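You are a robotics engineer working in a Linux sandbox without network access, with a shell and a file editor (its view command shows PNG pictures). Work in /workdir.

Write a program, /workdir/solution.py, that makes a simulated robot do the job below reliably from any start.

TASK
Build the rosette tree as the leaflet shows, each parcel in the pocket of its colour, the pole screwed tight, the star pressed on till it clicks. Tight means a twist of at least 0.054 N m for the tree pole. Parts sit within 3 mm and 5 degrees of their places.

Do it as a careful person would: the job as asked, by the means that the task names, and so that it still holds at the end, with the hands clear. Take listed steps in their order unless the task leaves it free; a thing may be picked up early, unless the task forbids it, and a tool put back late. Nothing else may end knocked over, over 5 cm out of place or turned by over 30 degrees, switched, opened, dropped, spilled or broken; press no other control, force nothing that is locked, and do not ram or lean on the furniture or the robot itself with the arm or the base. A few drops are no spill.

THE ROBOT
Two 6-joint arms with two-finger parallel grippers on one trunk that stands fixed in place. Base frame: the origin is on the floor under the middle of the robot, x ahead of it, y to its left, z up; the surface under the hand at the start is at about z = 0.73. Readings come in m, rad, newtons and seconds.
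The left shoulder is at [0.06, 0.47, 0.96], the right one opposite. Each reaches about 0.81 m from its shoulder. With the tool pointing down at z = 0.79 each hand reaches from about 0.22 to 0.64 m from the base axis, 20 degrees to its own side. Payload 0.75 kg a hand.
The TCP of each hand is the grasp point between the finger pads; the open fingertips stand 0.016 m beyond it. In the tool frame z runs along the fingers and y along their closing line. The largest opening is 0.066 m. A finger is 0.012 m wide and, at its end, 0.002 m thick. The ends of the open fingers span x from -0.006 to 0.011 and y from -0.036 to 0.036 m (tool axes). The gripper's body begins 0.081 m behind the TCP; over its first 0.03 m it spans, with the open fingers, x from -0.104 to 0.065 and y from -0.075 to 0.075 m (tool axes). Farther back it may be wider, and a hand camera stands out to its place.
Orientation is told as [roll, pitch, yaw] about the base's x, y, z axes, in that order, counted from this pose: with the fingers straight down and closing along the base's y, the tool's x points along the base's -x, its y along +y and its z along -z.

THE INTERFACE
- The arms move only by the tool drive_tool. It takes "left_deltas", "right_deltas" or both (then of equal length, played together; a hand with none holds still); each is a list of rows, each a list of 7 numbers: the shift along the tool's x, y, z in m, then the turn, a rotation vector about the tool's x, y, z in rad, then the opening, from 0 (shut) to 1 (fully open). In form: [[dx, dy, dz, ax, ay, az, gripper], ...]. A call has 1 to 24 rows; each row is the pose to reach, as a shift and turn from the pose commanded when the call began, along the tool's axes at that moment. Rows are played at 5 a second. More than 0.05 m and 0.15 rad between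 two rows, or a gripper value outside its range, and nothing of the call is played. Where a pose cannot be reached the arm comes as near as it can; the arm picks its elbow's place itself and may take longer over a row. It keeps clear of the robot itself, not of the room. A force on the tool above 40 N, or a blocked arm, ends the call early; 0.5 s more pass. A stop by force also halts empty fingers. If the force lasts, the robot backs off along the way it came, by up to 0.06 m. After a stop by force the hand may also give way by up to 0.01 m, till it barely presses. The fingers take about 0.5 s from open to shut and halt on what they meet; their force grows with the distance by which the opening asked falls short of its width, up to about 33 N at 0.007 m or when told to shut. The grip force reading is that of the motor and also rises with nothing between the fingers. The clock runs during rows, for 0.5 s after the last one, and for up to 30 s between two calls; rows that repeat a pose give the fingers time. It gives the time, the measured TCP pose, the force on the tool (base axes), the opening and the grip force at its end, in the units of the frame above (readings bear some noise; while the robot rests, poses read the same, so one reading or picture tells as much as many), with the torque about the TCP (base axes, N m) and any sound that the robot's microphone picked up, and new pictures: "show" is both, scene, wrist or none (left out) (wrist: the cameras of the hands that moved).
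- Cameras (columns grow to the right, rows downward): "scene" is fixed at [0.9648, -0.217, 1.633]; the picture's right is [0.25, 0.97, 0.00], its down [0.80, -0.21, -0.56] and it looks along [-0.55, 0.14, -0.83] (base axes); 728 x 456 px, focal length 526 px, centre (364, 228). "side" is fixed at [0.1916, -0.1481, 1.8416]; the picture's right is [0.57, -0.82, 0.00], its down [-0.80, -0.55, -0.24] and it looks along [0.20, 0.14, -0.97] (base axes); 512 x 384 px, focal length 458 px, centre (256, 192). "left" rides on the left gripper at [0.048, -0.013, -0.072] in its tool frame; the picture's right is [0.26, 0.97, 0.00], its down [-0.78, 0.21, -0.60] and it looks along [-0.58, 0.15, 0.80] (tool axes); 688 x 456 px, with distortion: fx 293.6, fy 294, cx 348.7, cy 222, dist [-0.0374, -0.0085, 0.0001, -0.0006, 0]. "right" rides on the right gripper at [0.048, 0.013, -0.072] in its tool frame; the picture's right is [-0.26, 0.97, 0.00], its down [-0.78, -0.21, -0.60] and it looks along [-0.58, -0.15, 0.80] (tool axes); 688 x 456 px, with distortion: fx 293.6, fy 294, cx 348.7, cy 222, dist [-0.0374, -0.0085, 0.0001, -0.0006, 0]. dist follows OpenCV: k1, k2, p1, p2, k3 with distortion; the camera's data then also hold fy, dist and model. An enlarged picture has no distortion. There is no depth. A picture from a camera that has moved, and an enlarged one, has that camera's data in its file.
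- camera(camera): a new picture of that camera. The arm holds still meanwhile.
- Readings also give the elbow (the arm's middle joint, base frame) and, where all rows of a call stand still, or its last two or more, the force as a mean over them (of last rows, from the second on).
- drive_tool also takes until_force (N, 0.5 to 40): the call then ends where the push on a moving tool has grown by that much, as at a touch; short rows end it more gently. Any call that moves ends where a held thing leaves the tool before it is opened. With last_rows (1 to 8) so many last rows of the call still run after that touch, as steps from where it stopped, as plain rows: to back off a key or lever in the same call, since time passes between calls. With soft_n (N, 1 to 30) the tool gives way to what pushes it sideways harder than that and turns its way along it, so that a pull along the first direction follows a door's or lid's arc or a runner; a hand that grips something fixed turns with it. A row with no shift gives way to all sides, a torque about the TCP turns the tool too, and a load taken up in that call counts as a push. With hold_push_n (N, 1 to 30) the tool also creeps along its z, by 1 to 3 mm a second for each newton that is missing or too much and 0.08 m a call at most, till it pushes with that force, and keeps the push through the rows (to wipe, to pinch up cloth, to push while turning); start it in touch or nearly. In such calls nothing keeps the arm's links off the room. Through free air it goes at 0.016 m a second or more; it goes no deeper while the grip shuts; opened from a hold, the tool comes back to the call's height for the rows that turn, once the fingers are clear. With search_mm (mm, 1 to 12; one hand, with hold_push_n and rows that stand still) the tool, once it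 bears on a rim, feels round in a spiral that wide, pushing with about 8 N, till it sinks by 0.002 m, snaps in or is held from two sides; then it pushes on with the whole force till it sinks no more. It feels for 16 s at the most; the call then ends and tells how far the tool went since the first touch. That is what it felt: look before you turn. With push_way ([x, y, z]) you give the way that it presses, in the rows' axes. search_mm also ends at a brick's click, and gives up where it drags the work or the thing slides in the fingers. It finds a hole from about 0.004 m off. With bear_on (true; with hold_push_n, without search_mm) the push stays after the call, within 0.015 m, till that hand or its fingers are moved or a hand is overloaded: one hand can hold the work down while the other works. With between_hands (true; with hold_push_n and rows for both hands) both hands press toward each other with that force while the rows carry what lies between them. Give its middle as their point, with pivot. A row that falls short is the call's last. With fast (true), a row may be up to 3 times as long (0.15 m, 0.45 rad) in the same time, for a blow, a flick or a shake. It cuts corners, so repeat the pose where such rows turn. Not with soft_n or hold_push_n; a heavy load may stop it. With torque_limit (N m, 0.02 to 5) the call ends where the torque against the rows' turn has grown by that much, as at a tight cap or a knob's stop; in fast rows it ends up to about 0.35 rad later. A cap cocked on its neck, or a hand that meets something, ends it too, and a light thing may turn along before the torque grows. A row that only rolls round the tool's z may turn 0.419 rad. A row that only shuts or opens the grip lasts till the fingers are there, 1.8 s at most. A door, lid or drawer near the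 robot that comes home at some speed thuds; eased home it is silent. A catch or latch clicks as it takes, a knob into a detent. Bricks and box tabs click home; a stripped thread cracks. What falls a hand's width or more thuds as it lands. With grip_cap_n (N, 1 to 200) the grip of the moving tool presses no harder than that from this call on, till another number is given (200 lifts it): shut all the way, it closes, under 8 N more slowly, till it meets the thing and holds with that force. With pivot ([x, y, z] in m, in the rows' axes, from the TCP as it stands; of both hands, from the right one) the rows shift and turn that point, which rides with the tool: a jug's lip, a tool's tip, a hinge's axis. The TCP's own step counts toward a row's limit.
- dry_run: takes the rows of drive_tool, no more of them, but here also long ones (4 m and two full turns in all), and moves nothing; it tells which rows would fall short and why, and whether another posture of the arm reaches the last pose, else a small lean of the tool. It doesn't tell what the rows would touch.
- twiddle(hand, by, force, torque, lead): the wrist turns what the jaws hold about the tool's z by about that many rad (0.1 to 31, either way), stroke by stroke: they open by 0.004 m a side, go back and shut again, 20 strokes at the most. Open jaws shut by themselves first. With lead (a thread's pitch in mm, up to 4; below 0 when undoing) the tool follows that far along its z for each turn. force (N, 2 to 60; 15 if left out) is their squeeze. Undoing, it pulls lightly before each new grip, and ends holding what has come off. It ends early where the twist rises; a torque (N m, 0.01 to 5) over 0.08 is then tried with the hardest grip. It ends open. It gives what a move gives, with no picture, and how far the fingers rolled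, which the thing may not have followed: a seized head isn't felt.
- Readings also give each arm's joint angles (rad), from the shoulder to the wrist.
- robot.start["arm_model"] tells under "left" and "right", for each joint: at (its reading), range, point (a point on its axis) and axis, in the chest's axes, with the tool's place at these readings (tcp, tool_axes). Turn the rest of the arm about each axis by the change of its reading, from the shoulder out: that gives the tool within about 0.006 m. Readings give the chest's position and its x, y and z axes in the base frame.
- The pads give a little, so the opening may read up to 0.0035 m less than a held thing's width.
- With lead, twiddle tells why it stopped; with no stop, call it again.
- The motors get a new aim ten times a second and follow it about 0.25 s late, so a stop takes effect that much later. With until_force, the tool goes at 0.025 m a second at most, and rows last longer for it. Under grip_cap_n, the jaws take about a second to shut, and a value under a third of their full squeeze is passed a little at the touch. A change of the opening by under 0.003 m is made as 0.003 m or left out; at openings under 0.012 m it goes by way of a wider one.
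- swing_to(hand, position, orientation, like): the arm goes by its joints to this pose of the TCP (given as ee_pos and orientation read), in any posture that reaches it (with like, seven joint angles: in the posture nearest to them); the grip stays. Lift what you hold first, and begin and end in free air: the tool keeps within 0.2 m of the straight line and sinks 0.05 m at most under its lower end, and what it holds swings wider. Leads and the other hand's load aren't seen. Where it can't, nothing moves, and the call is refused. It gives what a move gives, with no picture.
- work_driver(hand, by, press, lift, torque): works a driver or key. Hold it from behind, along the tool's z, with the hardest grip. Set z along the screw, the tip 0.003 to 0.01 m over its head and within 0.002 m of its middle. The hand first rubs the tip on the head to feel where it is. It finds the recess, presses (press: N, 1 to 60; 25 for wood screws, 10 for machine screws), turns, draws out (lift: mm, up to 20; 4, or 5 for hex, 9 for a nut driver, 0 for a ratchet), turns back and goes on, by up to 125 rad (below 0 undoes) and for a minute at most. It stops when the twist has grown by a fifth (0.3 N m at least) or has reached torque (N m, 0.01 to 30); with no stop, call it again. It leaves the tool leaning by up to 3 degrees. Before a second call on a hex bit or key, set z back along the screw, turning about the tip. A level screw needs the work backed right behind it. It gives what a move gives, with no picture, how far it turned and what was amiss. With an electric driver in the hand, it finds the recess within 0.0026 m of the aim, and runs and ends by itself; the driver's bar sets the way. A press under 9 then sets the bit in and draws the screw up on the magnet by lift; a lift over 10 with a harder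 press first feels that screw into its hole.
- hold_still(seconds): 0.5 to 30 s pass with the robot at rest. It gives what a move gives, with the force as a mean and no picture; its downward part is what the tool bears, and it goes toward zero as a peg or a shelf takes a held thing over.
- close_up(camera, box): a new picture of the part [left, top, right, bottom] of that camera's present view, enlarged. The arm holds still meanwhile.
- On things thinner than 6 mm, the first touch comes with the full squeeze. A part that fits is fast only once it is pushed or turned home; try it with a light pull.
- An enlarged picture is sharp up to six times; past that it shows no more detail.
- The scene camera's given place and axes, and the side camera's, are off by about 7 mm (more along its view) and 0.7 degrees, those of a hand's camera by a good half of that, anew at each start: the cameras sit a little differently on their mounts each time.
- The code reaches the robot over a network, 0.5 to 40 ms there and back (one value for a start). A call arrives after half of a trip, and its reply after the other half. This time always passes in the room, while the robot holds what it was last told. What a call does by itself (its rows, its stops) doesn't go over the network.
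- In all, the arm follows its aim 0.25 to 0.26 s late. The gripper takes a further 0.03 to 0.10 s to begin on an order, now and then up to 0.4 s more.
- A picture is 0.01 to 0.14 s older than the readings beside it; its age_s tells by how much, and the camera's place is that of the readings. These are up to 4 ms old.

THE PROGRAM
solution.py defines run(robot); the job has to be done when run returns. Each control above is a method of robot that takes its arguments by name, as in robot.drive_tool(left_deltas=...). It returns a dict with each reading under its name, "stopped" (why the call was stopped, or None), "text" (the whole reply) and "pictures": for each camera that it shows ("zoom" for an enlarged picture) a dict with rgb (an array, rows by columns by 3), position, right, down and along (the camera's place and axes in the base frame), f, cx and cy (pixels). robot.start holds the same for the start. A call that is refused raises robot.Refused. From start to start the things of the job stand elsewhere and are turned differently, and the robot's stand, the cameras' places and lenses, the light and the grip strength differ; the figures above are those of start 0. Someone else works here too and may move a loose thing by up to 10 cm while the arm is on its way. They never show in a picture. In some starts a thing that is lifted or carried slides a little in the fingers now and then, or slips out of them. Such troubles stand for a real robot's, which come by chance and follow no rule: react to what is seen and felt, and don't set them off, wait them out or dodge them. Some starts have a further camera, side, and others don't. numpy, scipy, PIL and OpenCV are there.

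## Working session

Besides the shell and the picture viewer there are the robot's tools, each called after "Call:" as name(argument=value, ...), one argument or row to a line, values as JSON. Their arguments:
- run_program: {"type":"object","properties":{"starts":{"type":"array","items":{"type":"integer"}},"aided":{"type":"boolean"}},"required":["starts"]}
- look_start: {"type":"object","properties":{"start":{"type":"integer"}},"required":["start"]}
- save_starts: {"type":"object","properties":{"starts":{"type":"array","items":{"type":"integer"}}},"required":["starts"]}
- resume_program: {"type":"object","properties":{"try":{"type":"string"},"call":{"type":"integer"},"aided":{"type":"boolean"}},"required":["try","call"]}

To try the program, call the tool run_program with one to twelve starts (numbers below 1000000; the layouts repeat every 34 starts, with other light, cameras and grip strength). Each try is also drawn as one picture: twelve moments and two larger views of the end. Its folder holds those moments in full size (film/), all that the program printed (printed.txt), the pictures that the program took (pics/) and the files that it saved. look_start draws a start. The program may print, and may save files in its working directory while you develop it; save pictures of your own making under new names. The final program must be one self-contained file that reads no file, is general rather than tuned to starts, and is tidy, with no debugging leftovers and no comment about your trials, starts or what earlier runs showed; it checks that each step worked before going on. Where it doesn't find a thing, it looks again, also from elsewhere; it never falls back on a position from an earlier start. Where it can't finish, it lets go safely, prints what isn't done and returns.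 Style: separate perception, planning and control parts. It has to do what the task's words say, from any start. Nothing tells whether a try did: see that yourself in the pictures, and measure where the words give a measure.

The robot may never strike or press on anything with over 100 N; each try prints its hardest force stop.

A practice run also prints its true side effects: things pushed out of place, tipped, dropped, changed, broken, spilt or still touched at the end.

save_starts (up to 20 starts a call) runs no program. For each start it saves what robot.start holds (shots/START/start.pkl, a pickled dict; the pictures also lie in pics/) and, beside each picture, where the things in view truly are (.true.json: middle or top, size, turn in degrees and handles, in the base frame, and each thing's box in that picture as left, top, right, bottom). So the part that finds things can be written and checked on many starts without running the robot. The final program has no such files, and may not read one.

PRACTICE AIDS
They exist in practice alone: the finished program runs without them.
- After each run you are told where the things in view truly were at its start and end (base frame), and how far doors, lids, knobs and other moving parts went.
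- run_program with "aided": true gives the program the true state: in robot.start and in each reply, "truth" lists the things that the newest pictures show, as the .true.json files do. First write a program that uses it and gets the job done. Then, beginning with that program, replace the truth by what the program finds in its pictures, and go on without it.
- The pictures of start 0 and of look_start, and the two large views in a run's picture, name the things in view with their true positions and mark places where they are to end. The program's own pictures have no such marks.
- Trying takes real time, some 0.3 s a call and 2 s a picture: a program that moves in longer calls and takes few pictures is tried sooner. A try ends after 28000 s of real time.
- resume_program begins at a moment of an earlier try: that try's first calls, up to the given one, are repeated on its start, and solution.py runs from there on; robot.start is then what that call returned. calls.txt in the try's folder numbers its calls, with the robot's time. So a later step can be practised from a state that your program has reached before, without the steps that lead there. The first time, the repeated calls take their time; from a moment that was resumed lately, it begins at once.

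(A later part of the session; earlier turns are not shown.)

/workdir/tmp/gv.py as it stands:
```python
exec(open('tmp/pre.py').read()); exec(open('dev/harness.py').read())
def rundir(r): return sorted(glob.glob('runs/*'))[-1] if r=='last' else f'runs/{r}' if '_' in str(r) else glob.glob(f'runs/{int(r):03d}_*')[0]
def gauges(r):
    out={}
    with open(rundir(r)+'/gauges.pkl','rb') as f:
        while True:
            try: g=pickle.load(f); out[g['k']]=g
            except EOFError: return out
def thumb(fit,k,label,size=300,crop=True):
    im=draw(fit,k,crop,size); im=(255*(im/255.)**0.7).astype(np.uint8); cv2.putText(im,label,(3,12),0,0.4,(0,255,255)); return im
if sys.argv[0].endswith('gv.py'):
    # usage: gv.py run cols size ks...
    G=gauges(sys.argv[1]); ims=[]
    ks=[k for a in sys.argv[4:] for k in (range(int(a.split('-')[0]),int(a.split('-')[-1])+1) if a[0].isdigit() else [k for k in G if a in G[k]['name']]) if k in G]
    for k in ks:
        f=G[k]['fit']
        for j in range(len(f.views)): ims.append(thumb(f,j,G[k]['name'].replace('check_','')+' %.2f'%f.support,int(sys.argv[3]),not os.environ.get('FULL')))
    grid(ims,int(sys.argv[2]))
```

```bash
cd /workdir && (OMP_NUM_THREADS=1 nohup python3 tmp/mock2.py L8 L20 L2 > tmp/m_a.txt 2>&1 &) ; cat src/45_finder.py src/47_gauge.py
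```

```text
# =============================================================================================
# Perception: finding things
# =============================================================================================

def find_leaflet(points):
    """The pose of the middle of the leaflet's foot, from the many features on its sloping face."""
    points = points[(points[:, 2] > MAT + 0.05) & (points[:, 0] > 0.5) & (points[:, 0] < 0.95)]
    if len(points) < 30:
        raise Trouble("the leaflet is not in sight")
    trios = points[np.random.default_rng(0).integers(len(points), size=(200, 3))]
    normals = unit(np.cross(trios[:, 1] - trios[:, 0], trios[:, 2] - trios[:, 0]) + 1e-12)
    near = np.abs(points @ normals.T - (trios[:, 0] * normals).sum(1)) < 0.003
    face = points[near[:, near.sum(0).argmax()]]
    middle = face.mean(0)
    behind = np.linalg.svd(face - middle, full_matrices=False)[2][2]
    behind *= -np.sign(behind[2])
    across = unit(np.cross(UP, behind))
    upward = np.cross(behind, across)
    middle += across * np.percentile((face - middle) @ across, [0.5, 99.5]).mean()
    return Pose(np.c_[behind, across, upward], middle - upward * (middle[2] - MAT) / upward[2])


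class Finder:
    """Finds things in a set of wide pictures: by colour on maps first, then by their edges."""

    ORDER = ["parcel", "rosette", "star", "trunk", "bead", "pole"]

    def __init__(self, scene, views, casts, count):
        """`count` tells how many surveys there have been before this one."""
        self.scene, self.layers, self.screens = scene, [], scene.screens()
        self.thorough, self.rng = count > 0, np.random.default_rng(count)
        for view in views:
            logarithm = np.log(view.rgb[::4, ::4][clear_share(view)[::4, ::4] > 0] + 6.0) - casts[view.side]
            grey = casts[view.side] + np.percentile(logarithm.mean(1), 70)
            self.layers.append((view, clear_share(view, self.screens), grey))
        self.lowest, self.low, self.high = (TopView(self.layers, height) for height in (0.737, 0.746, 0.758))
        self.open = (self.lowest.seen & self.high.seen).astype(np.uint8)

    def views_of(self, point, count=4):
        """The views that show a point best."""
        def merit(layer):
            view, clear, _ = layer
            share = sample(clear, view.project(point)[None, None])[0, 0] / 255
            in_front = in_sight(view, point[None], [*view.screens, *self.screens], 30)[0]
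            return max(share, 0.2 * in_front) / np.linalg.norm(point - view.pose.p)
        return [layer[0] for layer in sorted(self.layers, key=merit)[::-1][:count] if merit(layer) > 0]

    def strike_out(self, solid, pose, margin=3):
        """Keeps further finds away from the place of a known thing."""
        for quad in solid.quads:
            wedge = cv2.convexHull(TopView.cell(pose.apply([*quad, solid.middle]))[:, ::-1].astype(np.int32))
            cv2.fillConvexPoly(self.open, wedge, 0)
            cv2.polylines(self.open, [wedge], True, 0, 2 * margin)

    def peaks(self, score, least, count=12):
        """The highest scores, with their places, where nothing has been found yet."""
        score = np.where(self.open, score, 0)
        for _ in range(count):
            cell = np.unravel_index(score.argmax(), score.shape)
            if score[cell] < least:
                break
            yield score[cell], TopView.place(cell)
            cv2.circle(score, (int(cell[1]), int(cell[0])), 12, 0, -1)

    def find_mat(self):
        """The corners of the rectangle that holds most grey and least wood."""
        grey = 1 - 2 * np.clip(self.low.share("wood") + self.low.share("brown"), 0, 1)
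        grey = np.where(self.low.seen & (self.low.light > -0.45), grey, 0)
        ends = [(200, 450), (300, 900)]
        for axis in (1, 0, 1):
            running = np.cumsum(np.take(grey, range(*ends[1 - axis]), 1 - axis).sum(1 - axis))
            last = (running - np.minimum.accumulate(running)).argmax()
            ends[axis] = running[:last].argmin(), last
        return TopView.place(np.array(ends).T + 0.5)

    def find_base(self):
        """The base's pose, turned so that its pockets' colours are those of POCKETS."""
        shares = {colour: self.high.share(colour) for colour in ("brown", "red", "blue")}
        for _, xy in self.peaks(cv2.blur(np.maximum.reduce(list(shares.values())), (120, 120)), 0.4):
            guesses = [(Pose(R, np.r_[xy, height]), [0.006] * 3 + [0.02, 0.02, 0.3])
                       for R, height in turned_rests(rot_z(-np.pi / 4), MAT + BASE_HEIGHT, np.pi / 2)]
            fit = best_fit(BASE, self.views_of(guesses[0][0].p, 6), guesses, 0.01)
            if fit.support > 0.5:
                def agreement(pose):
                    return sum(mean_within(shares[colour], 8)[tuple(TopView.cell(pose.apply(place)))]
                               for colour, place in POCKETS)
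                return max((fit.pose @ Pose(rot_z(a)) for a in (0, np.pi / 2)), key=agreement)
        raise Trouble("the base is not in sight")

    def likeness(self, part):
        """A map of how much each cell looks like the middle of a part, and the least that counts."""
        size = part.radius * 1000
        if part.kind == "rosette":
            green = self.low.share("green")
            if part.colour == "green":
                return mean_within(green, size - 2, 14) - mean_within(green, size + 8, size + 2), 0.45
            spokes = [top.spokes(size - 4, 15) - top.spokes(size + 3, size - 3) / 2 for top in (self.low, self.lowest)]
            return np.maximum(*spokes) + self.high.holes() - mean_within(green, size), 0.35
        tint, inner, outer, least = {"parcel": (part.colour, 15, 22, 0.25), "star": ("gold", 7, 14, 0.3),
                                     "trunk": ("brown", 12, 28, 0.4), "bead": ("red", 11, 16, 0.2),
                                     "pole": ("wood", 13, 22, 0.3)}[part.kind]
        shares = [top.share(tint) for top in (self.low, self.lowest if part.kind == "bead" else self.high)]
        if part.kind == "parcel":
            shares = map(closed, shares)
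        return np.maximum(*(mean_within(s, inner) - mean_within(s, outer + 6, outer) for s in shares)), least

    def has_size(self, rosette, xy):
        """Whether the rim of a rosette at some place fits this one best among those of its colour."""
        rivals = [part for part in self.scene.parts if (part.kind, part.colour) == (rosette.kind, rosette.colour)]
        return rosette is max(rivals, key=lambda part: self.low.rim(xy, part.radius) + self.lowest.rim(xy, part.radius))

    def fit(self, part, guesses, reach):
        views = self.views_of(guesses[0][0].apply(part.solid.middle))
        return best_fit(part.solid, views, guesses, reach, self.screens)

    def fit_resting(self, part, xy):
        """Fits a part at a place as it usually lies, or as fallen over where that is clearly better."""
        fit = self.fit(part, list(self.scene.resting_poses(part, xy, part.rests)), 0.008)
        if self.thorough and part.falls and fit.support < part.sure + 0.1:
            fit = clearly_better(fit, self.fit(part, list(self.scene.resting_poses(part, xy, part.falls)), 0.008), 0.15)
        return fit

    def polish(self, part, fit):
        """Tries a fit again from poses round about it, and with the part on each of its other sides."""
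        corners = part.solid.quads.reshape(-1, 3)
        middle, size = (corners.min(0) + corners.max(0)) / 2, np.ptp(corners, axis=0)
        sides = [Pose().turned(R, middle) for R in Rotation.create_group("O").as_matrix()]
        if part.kind == "pole":
            starts = [fit.pose @ side.shifted(shift * UP) for side in (Pose(), Pose().turned(rot_y(np.pi), middle))
                      for shift in np.arange(-0.05, 0.05, 0.002)]
            ends = [Fit(POLE_ENDS, fit.views, start, [0.002] * 3 + [0.01] * 3).refine() for start in starts]
            return self.fit(part, [(max(ends, key=lambda end: end.support).pose, [0.001] * 3 + [0.01] * 3)], 0)
        for _ in range(3):
            changes = [Pose(None, 0.1 * size * shift).turned(rot_exp(0.15 * turn), middle)
                       for shift, turn in self.rng.normal(size=(60, 2, 3))]
            guesses = [(fit.pose @ change, fit.spread) for change in changes + sides * (part.kind == "parcel")]
            fit = clearly_better(fit, self.fit(part, guesses, 0.004), 0)
        return fit

    def fit_fallen(self, part):
        """Fits a part that may lean or lie on other things, wherever its colour is not accounted for; or gives None."""
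        scene, shape, rotations = self.scene, part.coloured, [R for R, _ in part.rests + part.falls]
        known = [(other.solid, other.pose) for other in scene.parts if other.pose and other.colour == part.colour]
        top = max([scene.base.p[2], *(other.pose.p[2] for other in scene.parts[5:] if other.placed)]) + 0.06
        hull = Hull(self.layers, part.colour, known + [(BASE, scene.base)] * (part.colour == "brown"), top)
        room, rated = Room(scene.ground() + scene.tree() + scene.things()), []
        for score, poses in itertools.islice(hull.likely_poses(shape, rotations, room, self.rng), 6):
            place = poses[0].apply(shape.middle)
            tilts, rises = self.rng.normal(0, [0.25, 0.25, 0.1], (200, 3)), self.rng.uniform(-0.012, 0.004, 200)
            poses[40:] = [Pose(rot_exp(tilt) @ R, place + rise * UP) @ Pose(None, -shape.middle)
                          for tilt, rise, R in zip(tilts, rises, self.rng.choice(rotations, 200))]
            fit = self.fit(part, [(pose, [0.005] * 3 + [0.15] * 3) for pose in poses], 0.006)
            if room.distances(fit.pose.apply(part.solid.quads.reshape(-1, 3)) - 0.012 * UP).min() < 0:
                rated.append((fit.support * score * 0.7 ** scene.doubts(fit.pose.apply([0, 0, part.middle])), fit))
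        merit, fit = max(rated, key=lambda pair: pair[0], default=(0, None))
        return self.polish(part, fit) if merit > 0.05 else None

    def accept(self, part, fit):
        part.pose, part.spread = fit.pose, fit.spread
        self.strike_out(part.solid, part.pose)

    def seek(self, part):
        """Takes the best clear fit at a likely place, else a clear one anywhere, else the least doubtful one."""
        rated = []
        for likeness, xy in self.peaks(*self.likeness(part)):
            if part.kind == "rosette" and not self.has_size(part, xy):
                continue
            fit, doubts = self.fit_resting(part, xy), self.scene.doubts(xy)
            if not sample(self.open, TopView.cell(fit.pose.apply([0, 0, part.middle]))[None, None, ::-1]).any():
                continue
            astray = max(0, self.scene.beyond_mat(xy)[0] - 0.1)
            clear = fit.support > part.sure + astray and not doubts
            if fit.support > (1 if doubts else 0.55) * part.sure:
                rated.append((clear, likeness * fit.support * 0.7 ** doubts / (1 + 10 * astray), fit))
            if clear and fit.support > 0.5:
                break
        clear, _, fit = max(rated, key=lambda entry: entry[:2], default=(False, 0, None))
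        fallen = self.thorough and not clear and self.fit_fallen(part)
        if fit := fallen if fallen and fallen.support > part.sure else fit:
            self.accept(part, fit)

    def find_parts(self, parts):
        """Confirms the parts that have a pose, unless their place is out of sight, and seeks the others."""
        for part in self.scene.parts:
            if part.placed:
                self.strike_out(part.solid, part.pose)
            elif part in parts and part.pose and len(self.views_of(part.centre)) > 1:
                fit, part.pose = self.fit(part, [(part.pose, part.spread)], 0.004), None
                if fit.support > 0.8 * part.sure:
                    self.accept(part, fit)
        for kind in self.ORDER:
            for part in parts:
                if part.kind == kind and not part.pose:
                    self.seek(part)
            self.strike_out(BASE, self.scene.base, 10)
        standing = {part.kind: np.r_[part.centre[:2], self.scene.mat_top]
                    for part in parts if part.pose and part.pose.R[2, 2] > 0.95}
        if "pole" in standing:
            self.scene.cup = Pose(None, standing["pole"] + 0.032 * UP)
        if "star" in standing and not self.scene.posts:
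            self.scene.posts = [Pose(None, standing["star"] + POST_HEIGHT * UP)]

    def find_posts(self):
        """The poses of small wooden pegs that stand on the mat."""
        wood, posts, screens = self.low.share("wood") * self.open, [], self.scene.others()
        for _, xy in self.peaks(mean_within(wood, 4) - 2 * mean_within(wood, 12, 7), 0.15):
            guess = Pose(None, np.r_[xy, self.scene.mat_top + POST_HEIGHT])
            fit = best_fit(POST, self.views_of(guess.p), [(guess, [0.005] * 2 + [0.003] * 4)], 0.006, screens)
            posts += [fit.pose] * int(fit.support > 0.6)
        return posts
# =============================================================================================
# Perception: measuring things from close by
# =============================================================================================

def sight_axes(view, point):
    """The line of sight to a point, and the level and the rising direction square to it."""
    ray = unit(point - view.pose.p)
    side = unit(np.cross(UP, ray))
    return np.array([ray, side, np.cross(ray, side)])


def gauge(solid, views, pose, spread, reach, screens=()):
    """Fits a solid to close views, seeking it across the first line of sight and then along it."""
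    ray, side, rise = sight_axes(views[0], pose.apply(solid.middle))
    steep = ray[2] < -0.35
    axes = np.array([side, np.cross(side, UP) if steep else rise])
    fits = [Fit(solid, views, pose, spread, screens=screens).refine()]
    for radii in ([reach], [0.003], [reach, 0.004]):
        fit = Fit(solid, views[:1], pose, spread, screens=screens)
        for radius in radii:
            fit.search(radius, radius / 8, axes).refine()
        if len(views) > 1:
            fit = Fit(solid, views, fit.pose, spread, screens=screens)
            fit.search(0.006, 0.0007, np.array([ray, side])).refine()
        fits.append(fit)
    return max(fits, key=lambda fit: fit.support - 0.15 * (pose.gap(fit.pose)[0] / reach) ** 2)


def gauge_lying(part, views, rivals, reach, screens):
    """Fits a part where it is believed to lie, and tries some rival poses if that is not convincing."""
    fit = gauge(part.solid, views, part.pose, part.spread, reach, screens)
    if fit.support > part.sure + 0.2:
        return fit
    rival = best_fit(part.solid, views, rivals, 1.4 * reach, screens)
    return clearly_better(fit, gauge(part.solid, views, rival.pose, rival.spread, 0.004, screens), 0.06)


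def tinted_share(part, fit, casts):
    """The share of a fitted part's surface that has its colour, in the view in which that is least."""
    points, normals = part.solid.scatter(400, np.random.default_rng(0))
    points, shares = fit.pose.apply(points + 0.0003 * normals), []
    for view, screens in zip(fit.views, fit.screens):
        pixels = view.project(points)[in_sight(view, points, [*screens, (part.solid, fit.pose)])]
        if len(pixels) >= 10:
            colours = Colours(np.log(sample(view.blurred(1), pixels[None]) + 6.0) - casts[view.side])
            shares.append(colours.hue(part.colour).mean())
    return min(shares, default=0)


def bearings(view, solid, pose, least, screens):
    """How a view has to be moved to agree with a solid whose pose is taken as known."""
    fit = gauge(solid, [view], pose, [0.004] * 3 + [0.012] * 3, 0.014, screens)
    if fit.support < 0.6:
        shifts = np.mgrid[-8:9:2, -4:5:2].reshape(2, -1).T @ sight_axes(view, pose.p)[1:] / 1000
        rivals = [Fit(solid, [view], pose.shifted(shift), fit.spread, screens=screens).refine() for shift in shifts]
        fit = clearly_better(fit, max(rivals, key=lambda rival: rival.support), 0.06)
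    if fit.support < least:
        raise Trouble("the watching hand does not find its bearings")
    return pose @ fit.pose.inverse()


def anchored_on_base(view, scene, screens=()):
    """A view corrected by the base, so that views from far apart agree."""
    return view.moved(bearings(view, BASE, scene.base, 0.5, [*scene.others(), *screens]))


def meeting(fits, pose, point):
    """From fits to one view each: the way from a solid's point to where the lines of sight meet, and their misses."""
    guess = pose.apply(point)
    shifts = [fit.pose.apply(point) - guess for fit in fits]
    across = [axes[1:].T @ axes[1:] for axes in (sight_axes(fit.views[0], fit.pose.apply(point)) for fit in fits)]
    weights = [fit.support ** 2 * plane for fit, plane in zip(fits, across)]
    pull = sum(weight @ shift for weight, shift in zip(weights, shifts))
    met = np.linalg.solve(sum(weights) + 0.005 * np.eye(3), pull)
    return met, [plane @ (met - shift) for plane, shift in zip(across, shifts)]


def gauge_crosswise(solid, views, pose, spread, reach, screens):
    """Fits a solid to each view alone, lets the lines of sight to it meet, and then fits it to all."""
    shift, misses = meeting([gauge(solid, [view], pose, spread, reach, screens) for view in views], pose, solid.middle)
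    views = [view.moved(Pose(None, np.clip(miss, -0.0015, 0.0015))) for view, miss in zip(views, misses)]
    return Fit(solid, views, pose.shifted(shift), spread, screens=screens).refine()


def gauge_pivoting(attempt, pose, tool, shifts, free=True):
    """Fits a thing between the fingers, `free` to have tipped; `attempt` makes a fit from a pose and its spread."""
    closing, pads = tool.R[:, 1], tool.apply(PADS)
    spread = np.zeros((6, 6))
    spread[:3, :3], spread[3:, 3:] = shifts, free * (0.1 ** 2 * np.outer(closing, closing) + 0.03 ** 2 * np.eye(3))
    fit = attempt(pose, spread + 1e-8 * np.eye(6))
    if fit.support > 0.7 or not free:
        return fit
    rivals = [attempt(pose.turned(rot_exp(angle * closing), pads), fit.spread)
              for angle in (-0.6, -0.4, -0.2, -0.1, 0.1, 0.2, 0.4, 0.6)]
    return clearly_better(fit, max(rivals, key=lambda rival: rival.support), 0.12)


def gauge_held(part, view, pose, screens):
    """Fits a part in the hand whose camera took the view. It may have slid, but hardly come nearer."""
    ray, side, _ = sight_axes(view, view.tool.p)
    shifts = 0.003 ** 2 * np.outer(UP, UP) + 0.0007 ** 2 * (np.eye(3) - np.outer(ray, ray))

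    def attempt(start, spread):
        fit = Fit(part.gripped(view.width), [view], start, spread, screens=screens)
        return fit.search(0.005, 0.0006, np.array([side, UP])).refine()
    return gauge_pivoting(attempt, pose, view.tool, shifts, part.shows_tilt)


def gauge_rim(rosette, view, pose, tool, width, screens):
    """Fits a rosette in the other hand to one view, however it is turned, tipped and squashed."""
    closing, axes, spread = tool.R[:, 1], sight_axes(view, pose.p), [0.005] * 3 + [0.04] * 3
    solids, turns = [rosette.gripped(width, k / 8) for k in range(8)], np.outer(np.arange(-2, 3) * 0.04, closing)

    def attempt(angle):
        start = pose.turned(rot_exp(angle * closing), tool.apply(PADS))
        fits = [Fit(solid, [view], start.shifted(depth * axes[0]), spread, 0.002, screens)
                for solid in solids for depth in (-0.005, 0, 0.005)]
        return best_refined([fit.search(0.009, 0.0015, axes[1:], turns) for fit in fits], 6)
    fit = attempt(0)
    if fit.support < 0.65:
        fit = clearly_better(fit, max(map(attempt, (-0.4, -0.2, 0.2, 0.4)), key=lambda rival: rival.support), 0.08)
    fits = [Fit(fit.solid.squashed(factor), [view], fit.pose, spread, screens=screens)
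            for factor in np.linspace(0.94, 1.06, 5)]
    return max((fit.refine((0.003, 0.002)).refine() for fit in fits), key=lambda fit: fit.support)


def gauge_shown(part, views, pose, hand, width, screens):
    """The pose of a part in the other hand, which hides some of it wherever the two are, and the support for it."""
    def attempt(start, spread):
        whole = part.solid.joined((shape, start.inverse() @ place) for shape, place in hand)
        return gauge_crosswise(whole, views, start, spread, 0.008, screens)

    tool = hand[0][1]
    if part.kind != "rosette":
        tilted = gauge_pivoting(attempt, pose, tool, 0.004 ** 2 * np.eye(3)).pose
        fit = attempt(pose.turned(tilted.R @ pose.R.T, tool.apply(PADS)), [0.004] * 3 + [0.003] * 3)
        return fit.pose, fit.support
    fits = [gauge_rim(part, view, pose, tool, width, [*screens, *hand]) for view in views]
    turn = np.mean([rot_log(fit.pose.R @ pose.R.T) for fit in fits], axis=0)
    shift, _ = meeting(fits, pose, part.tip)
    return pose.turned(rot_exp(turn), pose.apply(part.tip)).shifted(shift), min(fit.support for fit in fits)


def gauge_gap(view, base, screens):
    """How high the pole's foot stands over the base: the uppermost edge that crosses the pole's front."""
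    _, side, _ = sight_axes(view, base.p)
    angles = np.linspace(-0.9, 0.9, 25)[:, None]
    arc = base.p + 0.005 * (np.cos(angles) * np.cross(UP, side) + np.sin(angles) * side)
    arc = arc[in_sight(view, arc - 0.001 * UP, screens)]
    if len(arc) < 5:
        raise Trouble("the pole's foot is hidden")
    heights = np.arange(-0.001, 0.009, 0.0001)
    colours = np.log(sample(view.blurred(1), view.project(arc + heights[:, None, None] * base.R[:, 2])) + 6).mean(1)
    edges = np.linalg.norm(colours[4:] - colours[:-4], axis=1)
    return heights[2:-2][edges > 0.12].max(initial=0.0) - 0.0002
```

```bash
cd /workdir && cat src/35_fit.py; cat src/52_sights.py; ls dev; cat dev/harness.py; cat dev/drops.py
```

```text
# =============================================================================================
# Perception: fitting a shape's edges to pictures
# =============================================================================================

def sample(image, pixels):
    pixels = pixels.astype(np.float32)
    return cv2.remap(image, pixels[..., 0], pixels[..., 1], cv2.INTER_LINEAR, borderMode=cv2.BORDER_REPLICATE)


def in_sight(view, points, screens, border=4):
    """Which points are in a picture and not behind any of the screens, each a solid with its pose."""
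    seen = view.inside(view.project(points), border)
    for screen, place in screens:
        back = place.inverse()
        seen &= ~screen.hides(back.apply(points), back.apply(view.pose.p))
    return seen


class Edges:
    """A solid's outline in one view: pixels, their normals, and how they follow a change of pose."""

    def __init__(self, solid, pose, view, spacing, screens):
        eye = view.pose.p
        points, along = solid.outline(pose.inverse().apply(eye), spacing)
        points, along = pose.apply(points), along @ pose.R.T
        seen = in_sight(view, points, screens)
        points, along, self.pixels = points[seen], along[seen], view.project(points[seen])
        slope = (view.project(points[:, None] + 1e-5 * np.eye(3)) - self.pixels[:, None]) / 1e-5
        self.by_pose = np.concatenate([slope, np.cross((points - pose.p)[:, :, None], slope, axis=1)], 1)
        tangent = np.einsum("ni,nij->nj", along, slope)
        self.normals = unit(tangent[:, ::-1] * [1, -1] + 1e-9)
        self.scale = view.K[0, 0] / np.linalg.norm(points - eye, axis=1)
        self.weights = np.minimum(np.linalg.norm(tangent, axis=1) / self.scale, 1)
        self.view = view

    def profiles(self, reach, count=15):
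        """The strength of the picture's edges at offsets, in pixels, across the outline."""
        step = max(0.5, reach * np.median(self.scale) / count)
        image = self.view.blurred(0.8 * step)
        offsets = np.arange(-count - 1, count + 2) * step
        colours = sample(image, self.pixels[:, None] + offsets[:, None] * self.normals[:, None])
        change = colours[:, 2:] - colours[:, :-2]
        change = np.linalg.norm(change + 1.5 * (change - change.mean(2, keepdims=True)), axis=2)
        return offsets[1:-1], change, colours.mean(2)[:, 1:-1] + 25

    def find(self, reach):
        """For each point the offset of the likeliest edge, and its weight."""
        offsets, change, brightness = self.profiles(reach)
        strength = change / brightness
        strength = strength / (strength + 0.25)
        peak = (change[:, 1:-1] >= change[:, :-2]) & (change[:, 1:-1] > change[:, 2:])
        score = (strength ** 2 * np.exp(-2 * (offsets / offsets[-1]) ** 2))[:, 1:-1] * peak
        rows, best = np.arange(len(score)), score.argmax(1) + 1
        a, b, c = (change[rows, best + k] for k in (-1, 0, 1))
        fine = np.clip(0.5 * (c - a) / np.maximum(2 * b - a - c, 1e-6), -0.5, 0.5)
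        return offsets[best] + fine * (offsets[1] - offsets[0]), strength[rows, best] * peak.any(1)

    def evidence(self, changes, grain):
        """How well the outline lies on edges after each of many small changes of pose."""
        step = max(1.0, grain * np.median(self.scale))
        image = self.view.blurred(0.7 * step)
        pixels = self.pixels + np.einsum("ki,nij->knj", changes, self.by_pose)
        one, other = (sample(image, pixels + side * step * self.normals) for side in (-1, 1))
        change = one - other
        change = np.linalg.norm(change + 1.5 * (change - change.mean(2, keepdims=True)), axis=2)
        strength = change / ((one + other).mean(2) / 2 + 25)
        return (strength / (strength + 0.5) * self.view.inside(pixels)) @ self.weights


class Fit:
    """A solid's pose as found in some views; `support` is the share of its outline that is there."""

    LEAST_OUTLINE = 0.03

    def __init__(self, solid, views, pose, spread, spacing=0.001, screens=()):
        """`spread` is how far the pose may be from the guess: shifts and turns in base axes, or their covariance."""
        self.solid, self.views, self.spread, self.spacing = solid, views, spread, spacing
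        self.guess = self.pose = pose
        self.prior = np.diag(np.array(spread, float) ** -2) if np.ndim(spread) == 1 else np.linalg.inv(spread)
        self.screens = [[*screens, *view.screens] for view in views]
        self.support = self.score = 0.0

    def edges(self):
        found = [Edges(self.solid, self.pose, v, self.spacing, s) for v, s in zip(self.views, self.screens)]
        return [edges for edges in found if len(edges.pixels)]

    def move(self, change):
        self.pose = Pose(rot_exp(change[3:]) @ self.pose.R, self.pose.p + change[:3])

    def search(self, radius, grain, axes=np.eye(3)[:2], turns=np.zeros((1, 3))):
        """Tries all shifts within a radius along two axes, each with some small turns."""
        steps = np.arange(-int(radius / grain), int(radius / grain) + 1) * grain
        shifts = np.array([s for s in itertools.product(steps, steps) if math.hypot(*s) <= radius]) @ axes
        changes, edges = np.c_[np.repeat(shifts, len(turns), 0), np.tile(turns, (len(shifts), 1))], self.edges()
        if edges:
            scores = sum(e.evidence(changes, grain) for e in edges) / max(
                sum(e.weights.sum() for e in edges), self.LEAST_OUTLINE / self.spacing)
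            self.move(changes[scores.argmax()])
            self.score, self.guess = scores.max(), self.pose
        return self

    def refine(self, reaches=(0.002, 0.0012, 0.0007, 0.0005)):
        for reach in reaches:
            edges = self.edges()
            if not edges:
                break
            found = [e.find(reach) for e in edges]
            scale = np.concatenate([e.scale for e in edges])
            miss = np.concatenate([offsets for offsets, _ in found]) / scale
            strength = np.concatenate([strength for _, strength in found])
            share = np.concatenate([e.weights for e in edges])
            J = np.concatenate([np.einsum("nij,nj->ni", e.by_pose, e.normals) for e in edges]) / scale[:, None]
            drift = np.r_[self.pose.p - self.guess.p, rot_log(self.pose.R @ self.guess.R.T)]
            change, noise = np.zeros(6), np.hypot(0.0002, 1 / scale)
            for width in (0.6, 0.4, 0.3, 0.25):
                left = miss - J @ change
                weight = share * strength / noise ** 2 / (1 + (left / np.maximum(width * reach, 0.5 / scale)) ** 2) ** 2
                information = J.T @ (weight[:, None] * J) + self.prior
                change = np.linalg.solve(information, J.T @ (weight * miss) - self.prior @ drift)
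            self.move(change)
            there = (np.abs(miss - J @ change) < noise) & (strength > 0.25)
            self.support = there @ share / max(share.sum(), self.LEAST_OUTLINE / self.spacing)
        return self


def best_refined(fits, count):
    """The best supported fit among so many of those that have scored highest in their search."""
    fits = sorted(fits, key=lambda fit: -fit.score)[:count]
    return max((fit.refine((0.003, 0.002, 0.0012, 0.0008)) for fit in fits), key=lambda fit: fit.support)


def best_fit(solid, views, guesses, reach, screens=()):
    """The best supported fit of a solid that starts from one of several poses with their spreads."""
    fits = [Fit(solid, views, pose, spread, 0.002, screens).search(reach, 0.002) for pose, spread in guesses]
    return best_refined(fits, 4 + len(fits) // 12)


def clearly_better(fit, rival, margin):
    return rival if rival.support > fit.support + margin else fit
# =============================================================================================
# Planning: where to look from
# =============================================================================================

SURVEY = [(0.30, 0.42, 1.02, 0.0, -0.25), (0.42, 0.54, 0.98, -0.2, 0.0), (0.54, 0.42, 1.06, 0.1, 0.0),
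          (0.42, 0.42, 0.98, 0.5, 0.0), (0.42, 0.30, 0.92, 1.1, 0.3), (0.35, 0.25, 0.87, 0.6, 0.2),
          (0.23, 0.30, 0.98, 0.0, -0.3), (0.33, 0.22, 0.98, 0.2, -0.2), (0.28, 0.00, 0.93, 0.9, 0.1),
          (0.36, 0.05, 0.95, 0.1, 0.15), (0.40, 0.12, 0.90, 0.9, 0.6), (0.40, 0.20, 1.02, 0.2, 0.8),
          (0.50, 0.20, 1.07, 0.3, 0.1), (0.50, 0.10, 1.07, 0.7, 0.4), (0.58, 0.32, 1.07, 0.4, 0.15)]
PARKED = (0.25, 0.5, 1.1, 0.0, 0.3)


def posture(arm, x, outward, z, inward, lean):
    """An arm's joints for a pose that is given for either side alike."""
    side = np.sign(arm.links.shoulder[1])
    return arm.links.inverse(Pose(tool_axes(-side * inward, lean), [x, side * outward, z]))


def survey_postures(arm, count):
    """The postures of an arm's survey; they are different ones each time."""
    change = np.array([0.025, 0.04, 0.02, 0.25, 0.1]) * np.sin(count * np.array([2.0, 1.3, 0.5, 4.4, 3.6]))
    postures = [posture(arm, *(stop + change)) for stop in SURVEY]
    return [q for q in postures if q is not None and arm.links.within_limits(q)]


def poses_around(tool, backs, sides, ups):
    """A tool's pose, shifted by millimetres away from where its camera looks, sideways and up."""
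    side = tool.R[:, 1]
    axes = np.array([np.cross(UP, side), side, UP]) / 1000
    return [tool.shifted(np.array(shift) @ axes) for shift in itertools.product(backs, sides, ups)]


def poses_facing(arm, point, leans=(0.45, 0.75, 1.0)):
    """Tool poses that point at a place from some way off, on an arm's side of it."""
    headings = math.atan2(*(point - arm.links.shoulder)[1::-1]) + np.linspace(-1.25, 1.25, 11)
    return [backed_off(Pose(tool_axes(heading, lean), point), distance)
            for heading, lean, distance in itertools.product(headings, leans, (0.07, 0.12, 0.18, 0.25, 0.32))]


def insight(arm, tool, targets, screens):
    """What a picture taken at a tool pose would tell about the targets' place, as an information matrix."""
    camera, screens = arm.camera_at(tool), [*screens, (fingers(arm.width), tool)]
    outlines = [pose.apply(solid.outline(pose.inverse().apply(camera.pose.p), 0.003)[0]) for solid, pose in targets]
    shown = np.prod([in_sight(camera, points, screens, 15).sum() / max(len(points), 10) for points in outlines])
    if not shown:
        return np.zeros((3, 3))
    ray = np.concatenate(outlines).mean(0) - camera.pose.p
    return shown ** (3 / len(targets)) * (np.eye(3) - np.outer(unit(ray), unit(ray))) / (np.linalg.norm(ray) + 0.2) ** 2


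def vantages(arm, room, tools, near, targets, screens, last=None):
    """The joints for the two tool poses that together show some targets, each a solid with its pose, best.

    With a `last` pose from which it will be seen in any case, only one more is chosen, which is `near` if none is free.
    Places that have been tried again and again are shunned.
    """
    figure, options = Figure(arm, arm.width), []
    for tool in tools:
        q = arm.links.inverse(tool, near)
        if q is not None and arm.links.within_limits(q) and (cost := posture_cost(arm.links, q[None])) < 6:
            told = insight(arm, tool, targets, screens)
            if np.trace(told) > 0.8 and room.clearance(figure.at(q)) > 0.01:
                visits = sum(math.exp(-(np.linalg.norm(tool.p - place) / 0.08) ** 2) for place in arm.visits)
                options.append((told / (1 + cost + 3 * max(0, visits - 1.2)), [q]))
    if last:
        pairs = itertools.product(options, [(insight(arm, last, targets, screens), [])])
    else:
        pairs = itertools.combinations(options, 2)
    best = max(pairs, key=lambda pair: np.linalg.eigvalsh(pair[0][0] + pair[1][0])[0], default=None)
    if not best and not last:
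        raise Trouble(f"the {arm.side} arm finds no place to look from")
    return best[0][1] + best[1][1] if best else [near]
ba0.py
base0.py
build.sh
devtools.py
drops.py
e1.py
e10.py
e11.py
e12.py
e13.py
e14.py
e15.py
e16.py
e17.py
e2.py
e3.py
e4.py
e5.py
e6.py
e7.py
e8.py
e9.py
exp1.py
exp2.py
harness.py
ik0.py
kin0.py
plot.py
resume.sh
s1.py
s2.py
slips.py
t1.py
t2.py
x5.py
import types, traceback
SOL=types.ModuleType('sol'); sys.modules['sol']=SOL
for _n,_c in list(globals().items()):
    if isinstance(_c,type) and _c.__module__ in(__name__,'builtins','sol') and _n[0].isupper(): _c.__module__='sol'; setattr(SOL,_n,_c)
def _vget(s):
    d=dict(s.__dict__); d['rgb']=cv2.imencode('.jpg',s.rgb,[cv2.IMWRITE_JPEG_QUALITY,96,cv2.IMWRITE_JPEG_SAMPLING_FACTOR,cv2.IMWRITE_JPEG_SAMPLING_FACTOR_444])[1]; return d
def _vset(s,d): s.__dict__.update(d); s.rgb=cv2.imdecode(d['rgb'],1)
View.__getstate__=_vget; View.__setstate__=_vset
Arm.__getstate__=lambda s:{k:v for k,v in s.__dict__.items() if k not in('robot','reply')}
MAXT=24; MAXTIME=7200
class DEV: inner=[]; depth=0; troubles=0; robot=None; builder=None; t0=time.time(); n0=0; k=0
def ncall(): return DEV.n0+(DEV.robot.n if DEV.robot else 0)
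def log(*a):
    with open('log.txt','a') as o: print('#%d %.0fs'%(ncall(),time.time()-DEV.t0),*a,file=o)
def mm(v): return '['+' '.join('%.1f'%x for x in np.array(v)*1e3)+']'
def deg(v): return '['+' '.join('%.1f'%x for x in np.degrees(v))+']'
def solid_name(s):
    for n in 'POLE_HEEL BEAD TRUNK POLE POLE_TOP POLE_FOOT PARCEL BASE STAR'.split():
        if globals()[n].quads.shape==s.quads.shape and np.allclose(globals()[n].quads,s.quads): return n
    return 'ROSETTE'
def watch_gauge(f):
    def g(solid,views,pose,*a,**k):
        DEV.depth+=1
        try: fit=f(solid,views,pose,*a,**k)
        finally: DEV.depth-=1
        if f.__name__ in('gauge_rim','gauge_crosswise'): DEV.inner.append(fit)
        if f.__name__=='gauge_shown':
            inner,DEV.inner=DEV.inner,[]
            if DEV.robot:
                for one in (inner if solid.kind=='rosette' else inner[-1:]):
                    DEV.k+=1; name=f'g{DEV.k} {sys._getframe(2).f_code.co_name} {solid.name.replace(" ","_")}'
                    log('  ',name,'n%d sup %.2f'%(len(one.views),one.support),'d',mm(one.pose.p-pose.p),deg(rot_log(one.pose.R@pose.R.T)))
                    with open('gauges.pkl','ab') as o: pickle.dump(dict(k=DEV.k,name=name,fit=one,f=f.__name__,pose=pose,a=a,kw=k),o)
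            return fit
        if not DEV.depth: DEV.inner=[]
        if DEV.robot and not DEV.depth:
            if f.__name__=='gauge_lying': pose=solid.pose
            DEV.k+=1; who=sys._getframe(1).f_code.co_name; name=f'g{DEV.k} {who} {solid.name.replace(" ","_") if isinstance(solid,Part) else solid_name(solid)}'
            log('  ',name,'n%d sup %.2f'%(len(fit.views),fit.support),'d',mm(fit.pose.p-pose.p),deg(rot_log(fit.pose.R@pose.R.T)))
            with open('gauges.pkl','ab') as o: pickle.dump(dict(k=DEV.k,name=name,fit=fit,f=f.__name__,pose=pose,a=a if f.__name__!='gauge_lying' else a[:1],kw=k),o)
        return fit
    return g
gauge,gauge_held,gauge_lying,gauge_shown,gauge_crosswise,gauge_rim=map(watch_gauge,(gauge,gauge_held,gauge_lying,gauge_shown,gauge_crosswise,gauge_rim))
def wrap_method(cls,name,before=None,after=None):
    f=getattr(cls,name)
    def g(s,*a,**k):
        if before: before(s,*a,**k)
        r=f(s,*a,**k)
        if after: after(s,r,*a,**k)
        return r
    setattr(cls,name,g)
def checkpoint(b,*a):
    pickle.dump((b,ncall(),DEV.k),open(f'state_{ncall()}.pkl','wb'))
def _errand(b,e):
    if time.time()-DEV.t0>MAXTIME: raise KeyboardInterrupt
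    DEV.builder=b; checkpoint(b); r=e.take; log('ERRAND',e.part.name,r.arm.side,'lean',r.grasp.lean,'cost %.1f'%e.cost,'at',mm(e.part.centre),'spot '+mm(e.spot.p) if e.spot else '')
wrap_method(Builder,'run_errand',_errand)
def _deliver(b,arm): checkpoint(b); log('DELIVER',arm.part.name,b.attempts)
wrap_method(Builder,'deliver',_deliver)
wrap_method(Builder,'recover',lambda b:log('RECOVER'))
_nudge=Arm.nudge; _play=Arm.play
def play(s,commands,**o):
    f=sys._getframe(1)
    if f.f_code.co_name=='nudge': L=f.f_locals; DEV.last=dict(side=s.side,q=s.q.copy(),motor=s.motor.copy(),prev=s.aim_joints.copy(),way=L['way'].copy(),target=L['target'].copy(),cmd=commands[0].copy(),free=L['floor'],learned={k:v.copy() for k,v in s.learned_lag.items()},J=L['J'].copy(),t0=s.reply and s.reply['t'],who=sys._getframe(3).f_code.co_name,part=s.part and s.part.name)
    return _play(s,commands,**o)
def nudge(s,*a,**k):
    r=_nudge(s,*a,**k)
    if DEV.robot:
        d=DEV.last; log('      nudge',mm(r),'step',mm(d['target']-d['motor']),'err',mm(s.motor-d['target']))
        with open('nudges.pkl','ab') as o: pickle.dump(dict(d,after=s.motor.copy(),miss=r,n=ncall(),t=s.reply['t'],force=s.force),o)
    return r
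Arm.nudge=nudge; Arm.play=play
wrap_method(Arm,'grip',None,lambda s,r,o,*a,**k:o==0 and log('   grip',s.width,s.reply[s.side+'_grasp_force']))
wrap_method(Arm,'press',None,lambda s,r,rest,f:log('   press',f,mm(s.pose.p-s.links.forward(rest+s.offsets).p),s.force,s.sounds))
wrap_method(Arm,'turn_with_mate',None,lambda s,r,*a:log('   TWIN',s.squeeze,s.mate.squeeze,s.width,s.mate.width,s.sounds,s.mate.sounds))
wrap_method(Planner,'twin_stroke',None,lambda s,r:DEV.robot and (log('   twin',[(x.arm.side,round(x.cost,1)) for x in r]),r or print('NO TWIN')))
wrap_method(Arm,'note',lambda s,r:'heard' in r['text'] and 'snap' not in r['text'] and print('#%d'%ncall(),[l for l in r['text'].splitlines() if l.startswith('heard')]))
_ts=tinted_share
def tinted_share(*a):
    r=_ts(*a); DEV.robot and log('      tinted %.2f'%r); return r
wrap_method(Builder,'adopt',None,lambda s,r,*a:log('   adopt shift',mm(r)))
wrap_method(Builder,'check_hanging_pole',None,lambda s,r,*a:log('   FOOT',mm((s.scene.base.inverse()@a[0].pose@a[0].hold).apply(s.scene.pole.tip))))
wrap_method(Builder,'pole_gap',None,lambda s,r,*a:log('   GAP %.2f'%(r*1e3)))
_ab=angle_between
def angle_between(a,b):
    r=_ab(a,b); f=sys._getframe(1)
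    if f.f_code.co_name=='enter': L=f.f_locals; log('   ENTRY depth %.1f off %.1f tilt %.0f slip'%(-L['z']*1e3,math.hypot(L['x'],L['y'])*1e3,np.degrees(r)),mm(L['slip']))
    return r
_build=Builder.step
def _step(b):
    try: _build(b)
    except (ValueError,IndexError,cv2.error): log(traceback.format_exc()); print('FAULT',traceback.format_exc()[-500:]); raise
Builder.step=_step
def _finder(s,scene,views,*a):
    if DEV.robot: pickle.dump(views,open(f'survey_{ncall()}.pkl','wb'))
wrap_method(Finder,'__init__',_finder)
wrap_method(Finder,'find_parts',None,lambda s,r,*a:DEV.robot and log('SURVEY missing:',[p.name for p in s.scene.loose() if not p.pose]))
_ti=Trouble.__init__
def _trouble(s,*a):
    _ti(s,*a)
    if DEV.robot:
        log('TROUBLE',*a); DEV.troubles+=1
        if DEV.troubles>=MAXT: raise KeyboardInterrupt
Trouble.__init__=_trouble
RESUME=None
_run=run
def run(robot):
    DEV.robot=robot=Rec(robot); DEV.t0=time.time()
    try:
        if RESUME:
            b,DEV.n0,DEV.k=pickle.load(open(RESUME,'rb')); robot.n0=DEV.n0
            for arm in b.arms.values():
                rested=arm.rested; arm.robot=robot; arm.read(robot.start) if arm.side+'_ee_pos' in robot.start else None; arm.rested=rested; arm.__dict__.setdefault('visits',[]); arm.__dict__.setdefault('tries',[])
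            b.scene.pole.colour='wood'; b.scene.pole.name='wood pole'; b.scene.__dict__.setdefault('refuted',[]); b.__dict__.setdefault('reseatings',2); l,r=b.arms.values(); l.mate,r.mate=r,l
            for p,f in zip(b.scene.parts,Scene().parts): p.__dict__.pop('gripped',0); p.__dict__.pop('shown',0); p.__dict__.update({k:v for k,v in f.__dict__.items() if k not in p.__dict__})
            if '_prep' in globals(): DEV.builder=b; _prep(b,robot)
            DEV.builder=b; t=b.build(); b.finish(); print('left',[p.name for p in b.scene.loose()],t)
        else: _run(robot)
    except (Exception,KeyboardInterrupt):
        if DEV.builder: checkpoint(DEV.builder)
        log(traceback.format_exc()); print('ABORT' if 'KeyboardInterrupt' in traceback.format_exc() else traceback.format_exc()[-700:])
    import resource; log('END rss',resource.getrusage(0).ru_maxrss//1024); print('calls',ncall(),'real %.0fs'%(time.time()-DEV.t0))
def drop_one(b,part,rng,share=None):
    runs=[b.planner.take(arm,part,g,part.pose) for arm in b.arms.values() for g in part.grasps[::1 if part.kind!='parcel' else 7]]
    run=cheapest(runs)
    if not run: log('no take',part.name); return
    start=part.centre.copy(); b.take(part,run); arm=run.arm; base=b.scene.base
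    goal=base.p+UP*(0.06 if part.kind=='parcel' else 0.26 if part.kind!='pole' else 0.05); s=rng.uniform(0.1,0.9) if share is None else share
    here=part.solid.middle*0+[0,0,part.middle]; now=(arm.pose@arm.hold).apply(here); p=now+(goal-now)*s; p[2]=now[2]+(goal[2]-now[2])*min(1,1.3*s)
    for yaw in (0,0.3,-0.3,0.7,-0.7,1.2,-1.2):
        q=arm.links.inverse(arm.pose.turned(rot_z(yaw),now).shifted(p-now),arm.q)
        if q is not None and arm.links.within_limits(q) and b.planner.room(arm).clearance(Figure(arm,arm.width,True).at(q))>0.015: break
    else: q=arm.q
    b.travel(arm,q); at=(arm.pose@arm.hold).apply(here); arm.part=None; arm.grip(FULL_OPENING)
    print('DROP',part.name,mm(start),'->',mm(at)); log('DROP',part.name,mm(at)); return at
def run(robot):
    DEV.robot=robot=Rec(robot); b=DEV.builder=Builder(robot); b.first_survey(); S=b.scene
    rng=np.random.default_rng(int(abs(S.base.p[0])*1e6)); kinds=lambda k:[p for p in S.parts if p.kind==k and p.pose]
    todo=[*rng.choice(kinds('rosette'),2,replace=False),*rng.choice(kinds('bead'),2,replace=False),rng.choice(kinds('parcel')),*kinds('star'),*kinds('trunk'),S.pole]
    b.drops={}
    for part in todo:
        try: b.drops[S.parts.index(part)]=drop_one(b,part,rng)
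        except Trouble as t:
            print('trouble',t)
            for arm in b.arms.values():
                with contextlib.suppress(Trouble): b.get_clear(arm); arm.part=None; arm.grip(FULL_OPENING)
    checkpoint(b); b.survey(S.parts); print('missing',[p.name for p in S.parts if not p.pose]); checkpoint(b)
```

```bash
cd /workdir && grep -c "rosette does not lie" runs/*/printed.txt | grep -v ":0" ; for r in $(grep -l "rosette does not lie" runs/*/printed.txt); do d=$(dirname $r); echo $d $(ls $d | grep -c pkl) $(ls $d/pics 2>/dev/null| wc -l) $(grep "rosette does not lie" $r | sort | uniq -c); done; cat tmp/d3.py | head -50; cat dev/devtools.py | head -80; cat dev/build.sh dev/resume.sh; ls -t tmp/*.png | head -3; df -h /workdir | tail -1
```

```text
runs/063_start26/printed.txt:1
runs/063_start29/printed.txt:1
runs/066_start365/printed.txt:15
runs/063_start26 59 0 1 Setback: the large green rosette does not lie as it was seen.
runs/063_start29 48 0 1 Setback: the little cream rosette does not lie as it was seen.
runs/066_start365 0 1360 1 Not done (the medium cream rosette does not lie as it was seen); not in place: red bead, medium cream rosette, small green rosette, red bead, little cream rosette, red bead, tiny green rosette, gold star 14 Setback: the medium cream rosette does not lie as it was seen.
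exec(open('tmp/gv.py').read())
def state(r,c=None):
    fs=sorted(glob.glob(rundir(r)+'/state_*.pkl'),key=lambda f:int(f.split('_')[-1][:-4]))
    return pickle.load(open(fs[0] if c is None else rundir(r)+f'/state_{c}.pkl','rb'))[0]
def refind(r,c,verbose=()):
    b=state(r); V=pickle.load(open(rundir(r)+f'/survey_{c}.pkl','rb'))
    for v in V: v.screens=[(fingers(v.width),v.tool)]
    S=Scene(); S.leaflet,S.mat,S.base=b.scene.leaflet,b.scene.mat,b.scene.base
    F=Finder(S,V,b.casts,0); F.tried=[]
    bf=globals()['best_fit']
    def spy(solid,views,guesses,*a,**k):
        f=bf(solid,views,guesses,*a,**k); part=sys._getframe(1).f_locals.get('part')
        if part: F.tried.append((part.name,f,guesses[0][0].p))
        return f
    globals()['best_fit']=spy
    try: F.find_parts(S.parts)
    finally: globals()['best_fit']=bf
    return S,F
def topimg(T):
    l=T.light; im=np.dstack([l+T.tint.imag-(T.tint.real+T.tint.imag)/3,l-(T.tint.real+T.tint.imag)/3,l+T.tint.real-(T.tint.real+T.tint.imag)/3])
    return np.clip(170*np.exp(0.7*im),0,255).astype(np.uint8)
if sys.argv[0].endswith('d3.py'):
    ims=[]
    for a in sys.argv[1:]:
        r,c=a.split('@'); S,F=refind(r,c)
        print(a,'missing',[p.name for p in S.parts if not p.pose]); print('  ',' '.join('%s%s:%.2f%s'%(n.split()[0][:3],n.split()[-1][:2],f.support,'' if f.support>0.5 else '@'+mm(f.pose.p)) for n,f,_ in F.tried))
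        for p in S.parts:
            if not p.pose:
                L,least=F.likeness(p); print('  peaks',p.name,[(mm(xy),round(float(L[tuple(TopView.cell(xy))]),2)) for _,xy in F.peaks(L,0.05,4)],least)
        ims.append(topimg(F.low)[50:560,100:1130])
    cv2.imwrite('tmp/a.png',np.vstack(ims))
import pickle, time, os, sys
np.set_printoptions(precision=4, suppress=True, linewidth=200)
class Rec:
    """records calls"""
    def __init__(s, robot): s._r=robot; s.start=robot.start; s.Refused=robot.Refused; s.log=[]; s.n=0; s.n0=0
    def __getattr__(s, name):
        f=getattr(s._r,name)
        def call(**kw):
            r=f(**kw); s.n+=1
            with open('calls.log','a') as o:
                o.write(f"#{s.n+s.n0} {name} "+str({k:(len(v) if k.endswith('deltas') else v) for k,v in kw.items()})[:200]+' | '+' ; '.join(l for l in r.get('text','').split('\n') if not l.startswith(('left_','right_','chest')))+'\n')
            return r
        return call
def view_pack(v):
    d={k:x for k,x in v.__dict__.items() if k not in('cache','screens')}
    for k in list(d):
        if isinstance(d[k],Pose): d[k]=('pose',d[k].R,d[k].p)
    d['rgb']=cv2.imencode('.png',v.rgb)[1]
    return d
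def view_unpack(d):
    v=View.__new__(View); v.__dict__.update({k:(Pose(x[1],x[2]) if isinstance(x,tuple) and len(x)==3 and isinstance(x[0],str) else x) for k,x in d.items()}); v.rgb=cv2.imdecode(d['rgb'],1); v.cache={}; v.screens=[(fingers(v.width),v.tool)] if hasattr(v,'width') else []; return v
def save_views(name, views, **extra): pickle.dump(dict(views=[view_pack(v) for v in views], **extra), open(name,'wb'))
def load_views(name):
    d=pickle.load(open(name,'rb')); d['views']=[view_unpack(v) for v in d['views']]; return d
#!/bin/bash
# usage: build.sh [dev files...]
cd /workdir
python3 - "$@" <<'P'
import glob,sys
parts=[open(f).read().strip('\n') for f in sorted(glob.glob('src/*.py'))]
if len(sys.argv)>1: parts+=[open('dev/devtools.py').read()]+[open(f).read() for f in sys.argv[1:]]
open('solution.py','w').write('\n\n\n'.join(parts)+'\n')
P
python3 -m py_compile solution.py
#!/bin/bash
# usage: resume.sh try call [maxtime] [more dev files]
cd /workdir; f=/workdir/runs/$1/state_$2.pkl; echo "RESUME='$f'; MAXTIME=${3:-7200}" > tmp/res.py; shift; shift; shift
dev/build.sh dev/harness.py tmp/res.py "$@"; ls $f
tmp/a.png
tmp/b.png
tmp/a110.png
/dev/vda        252G  9.9G   72G  13% /
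```

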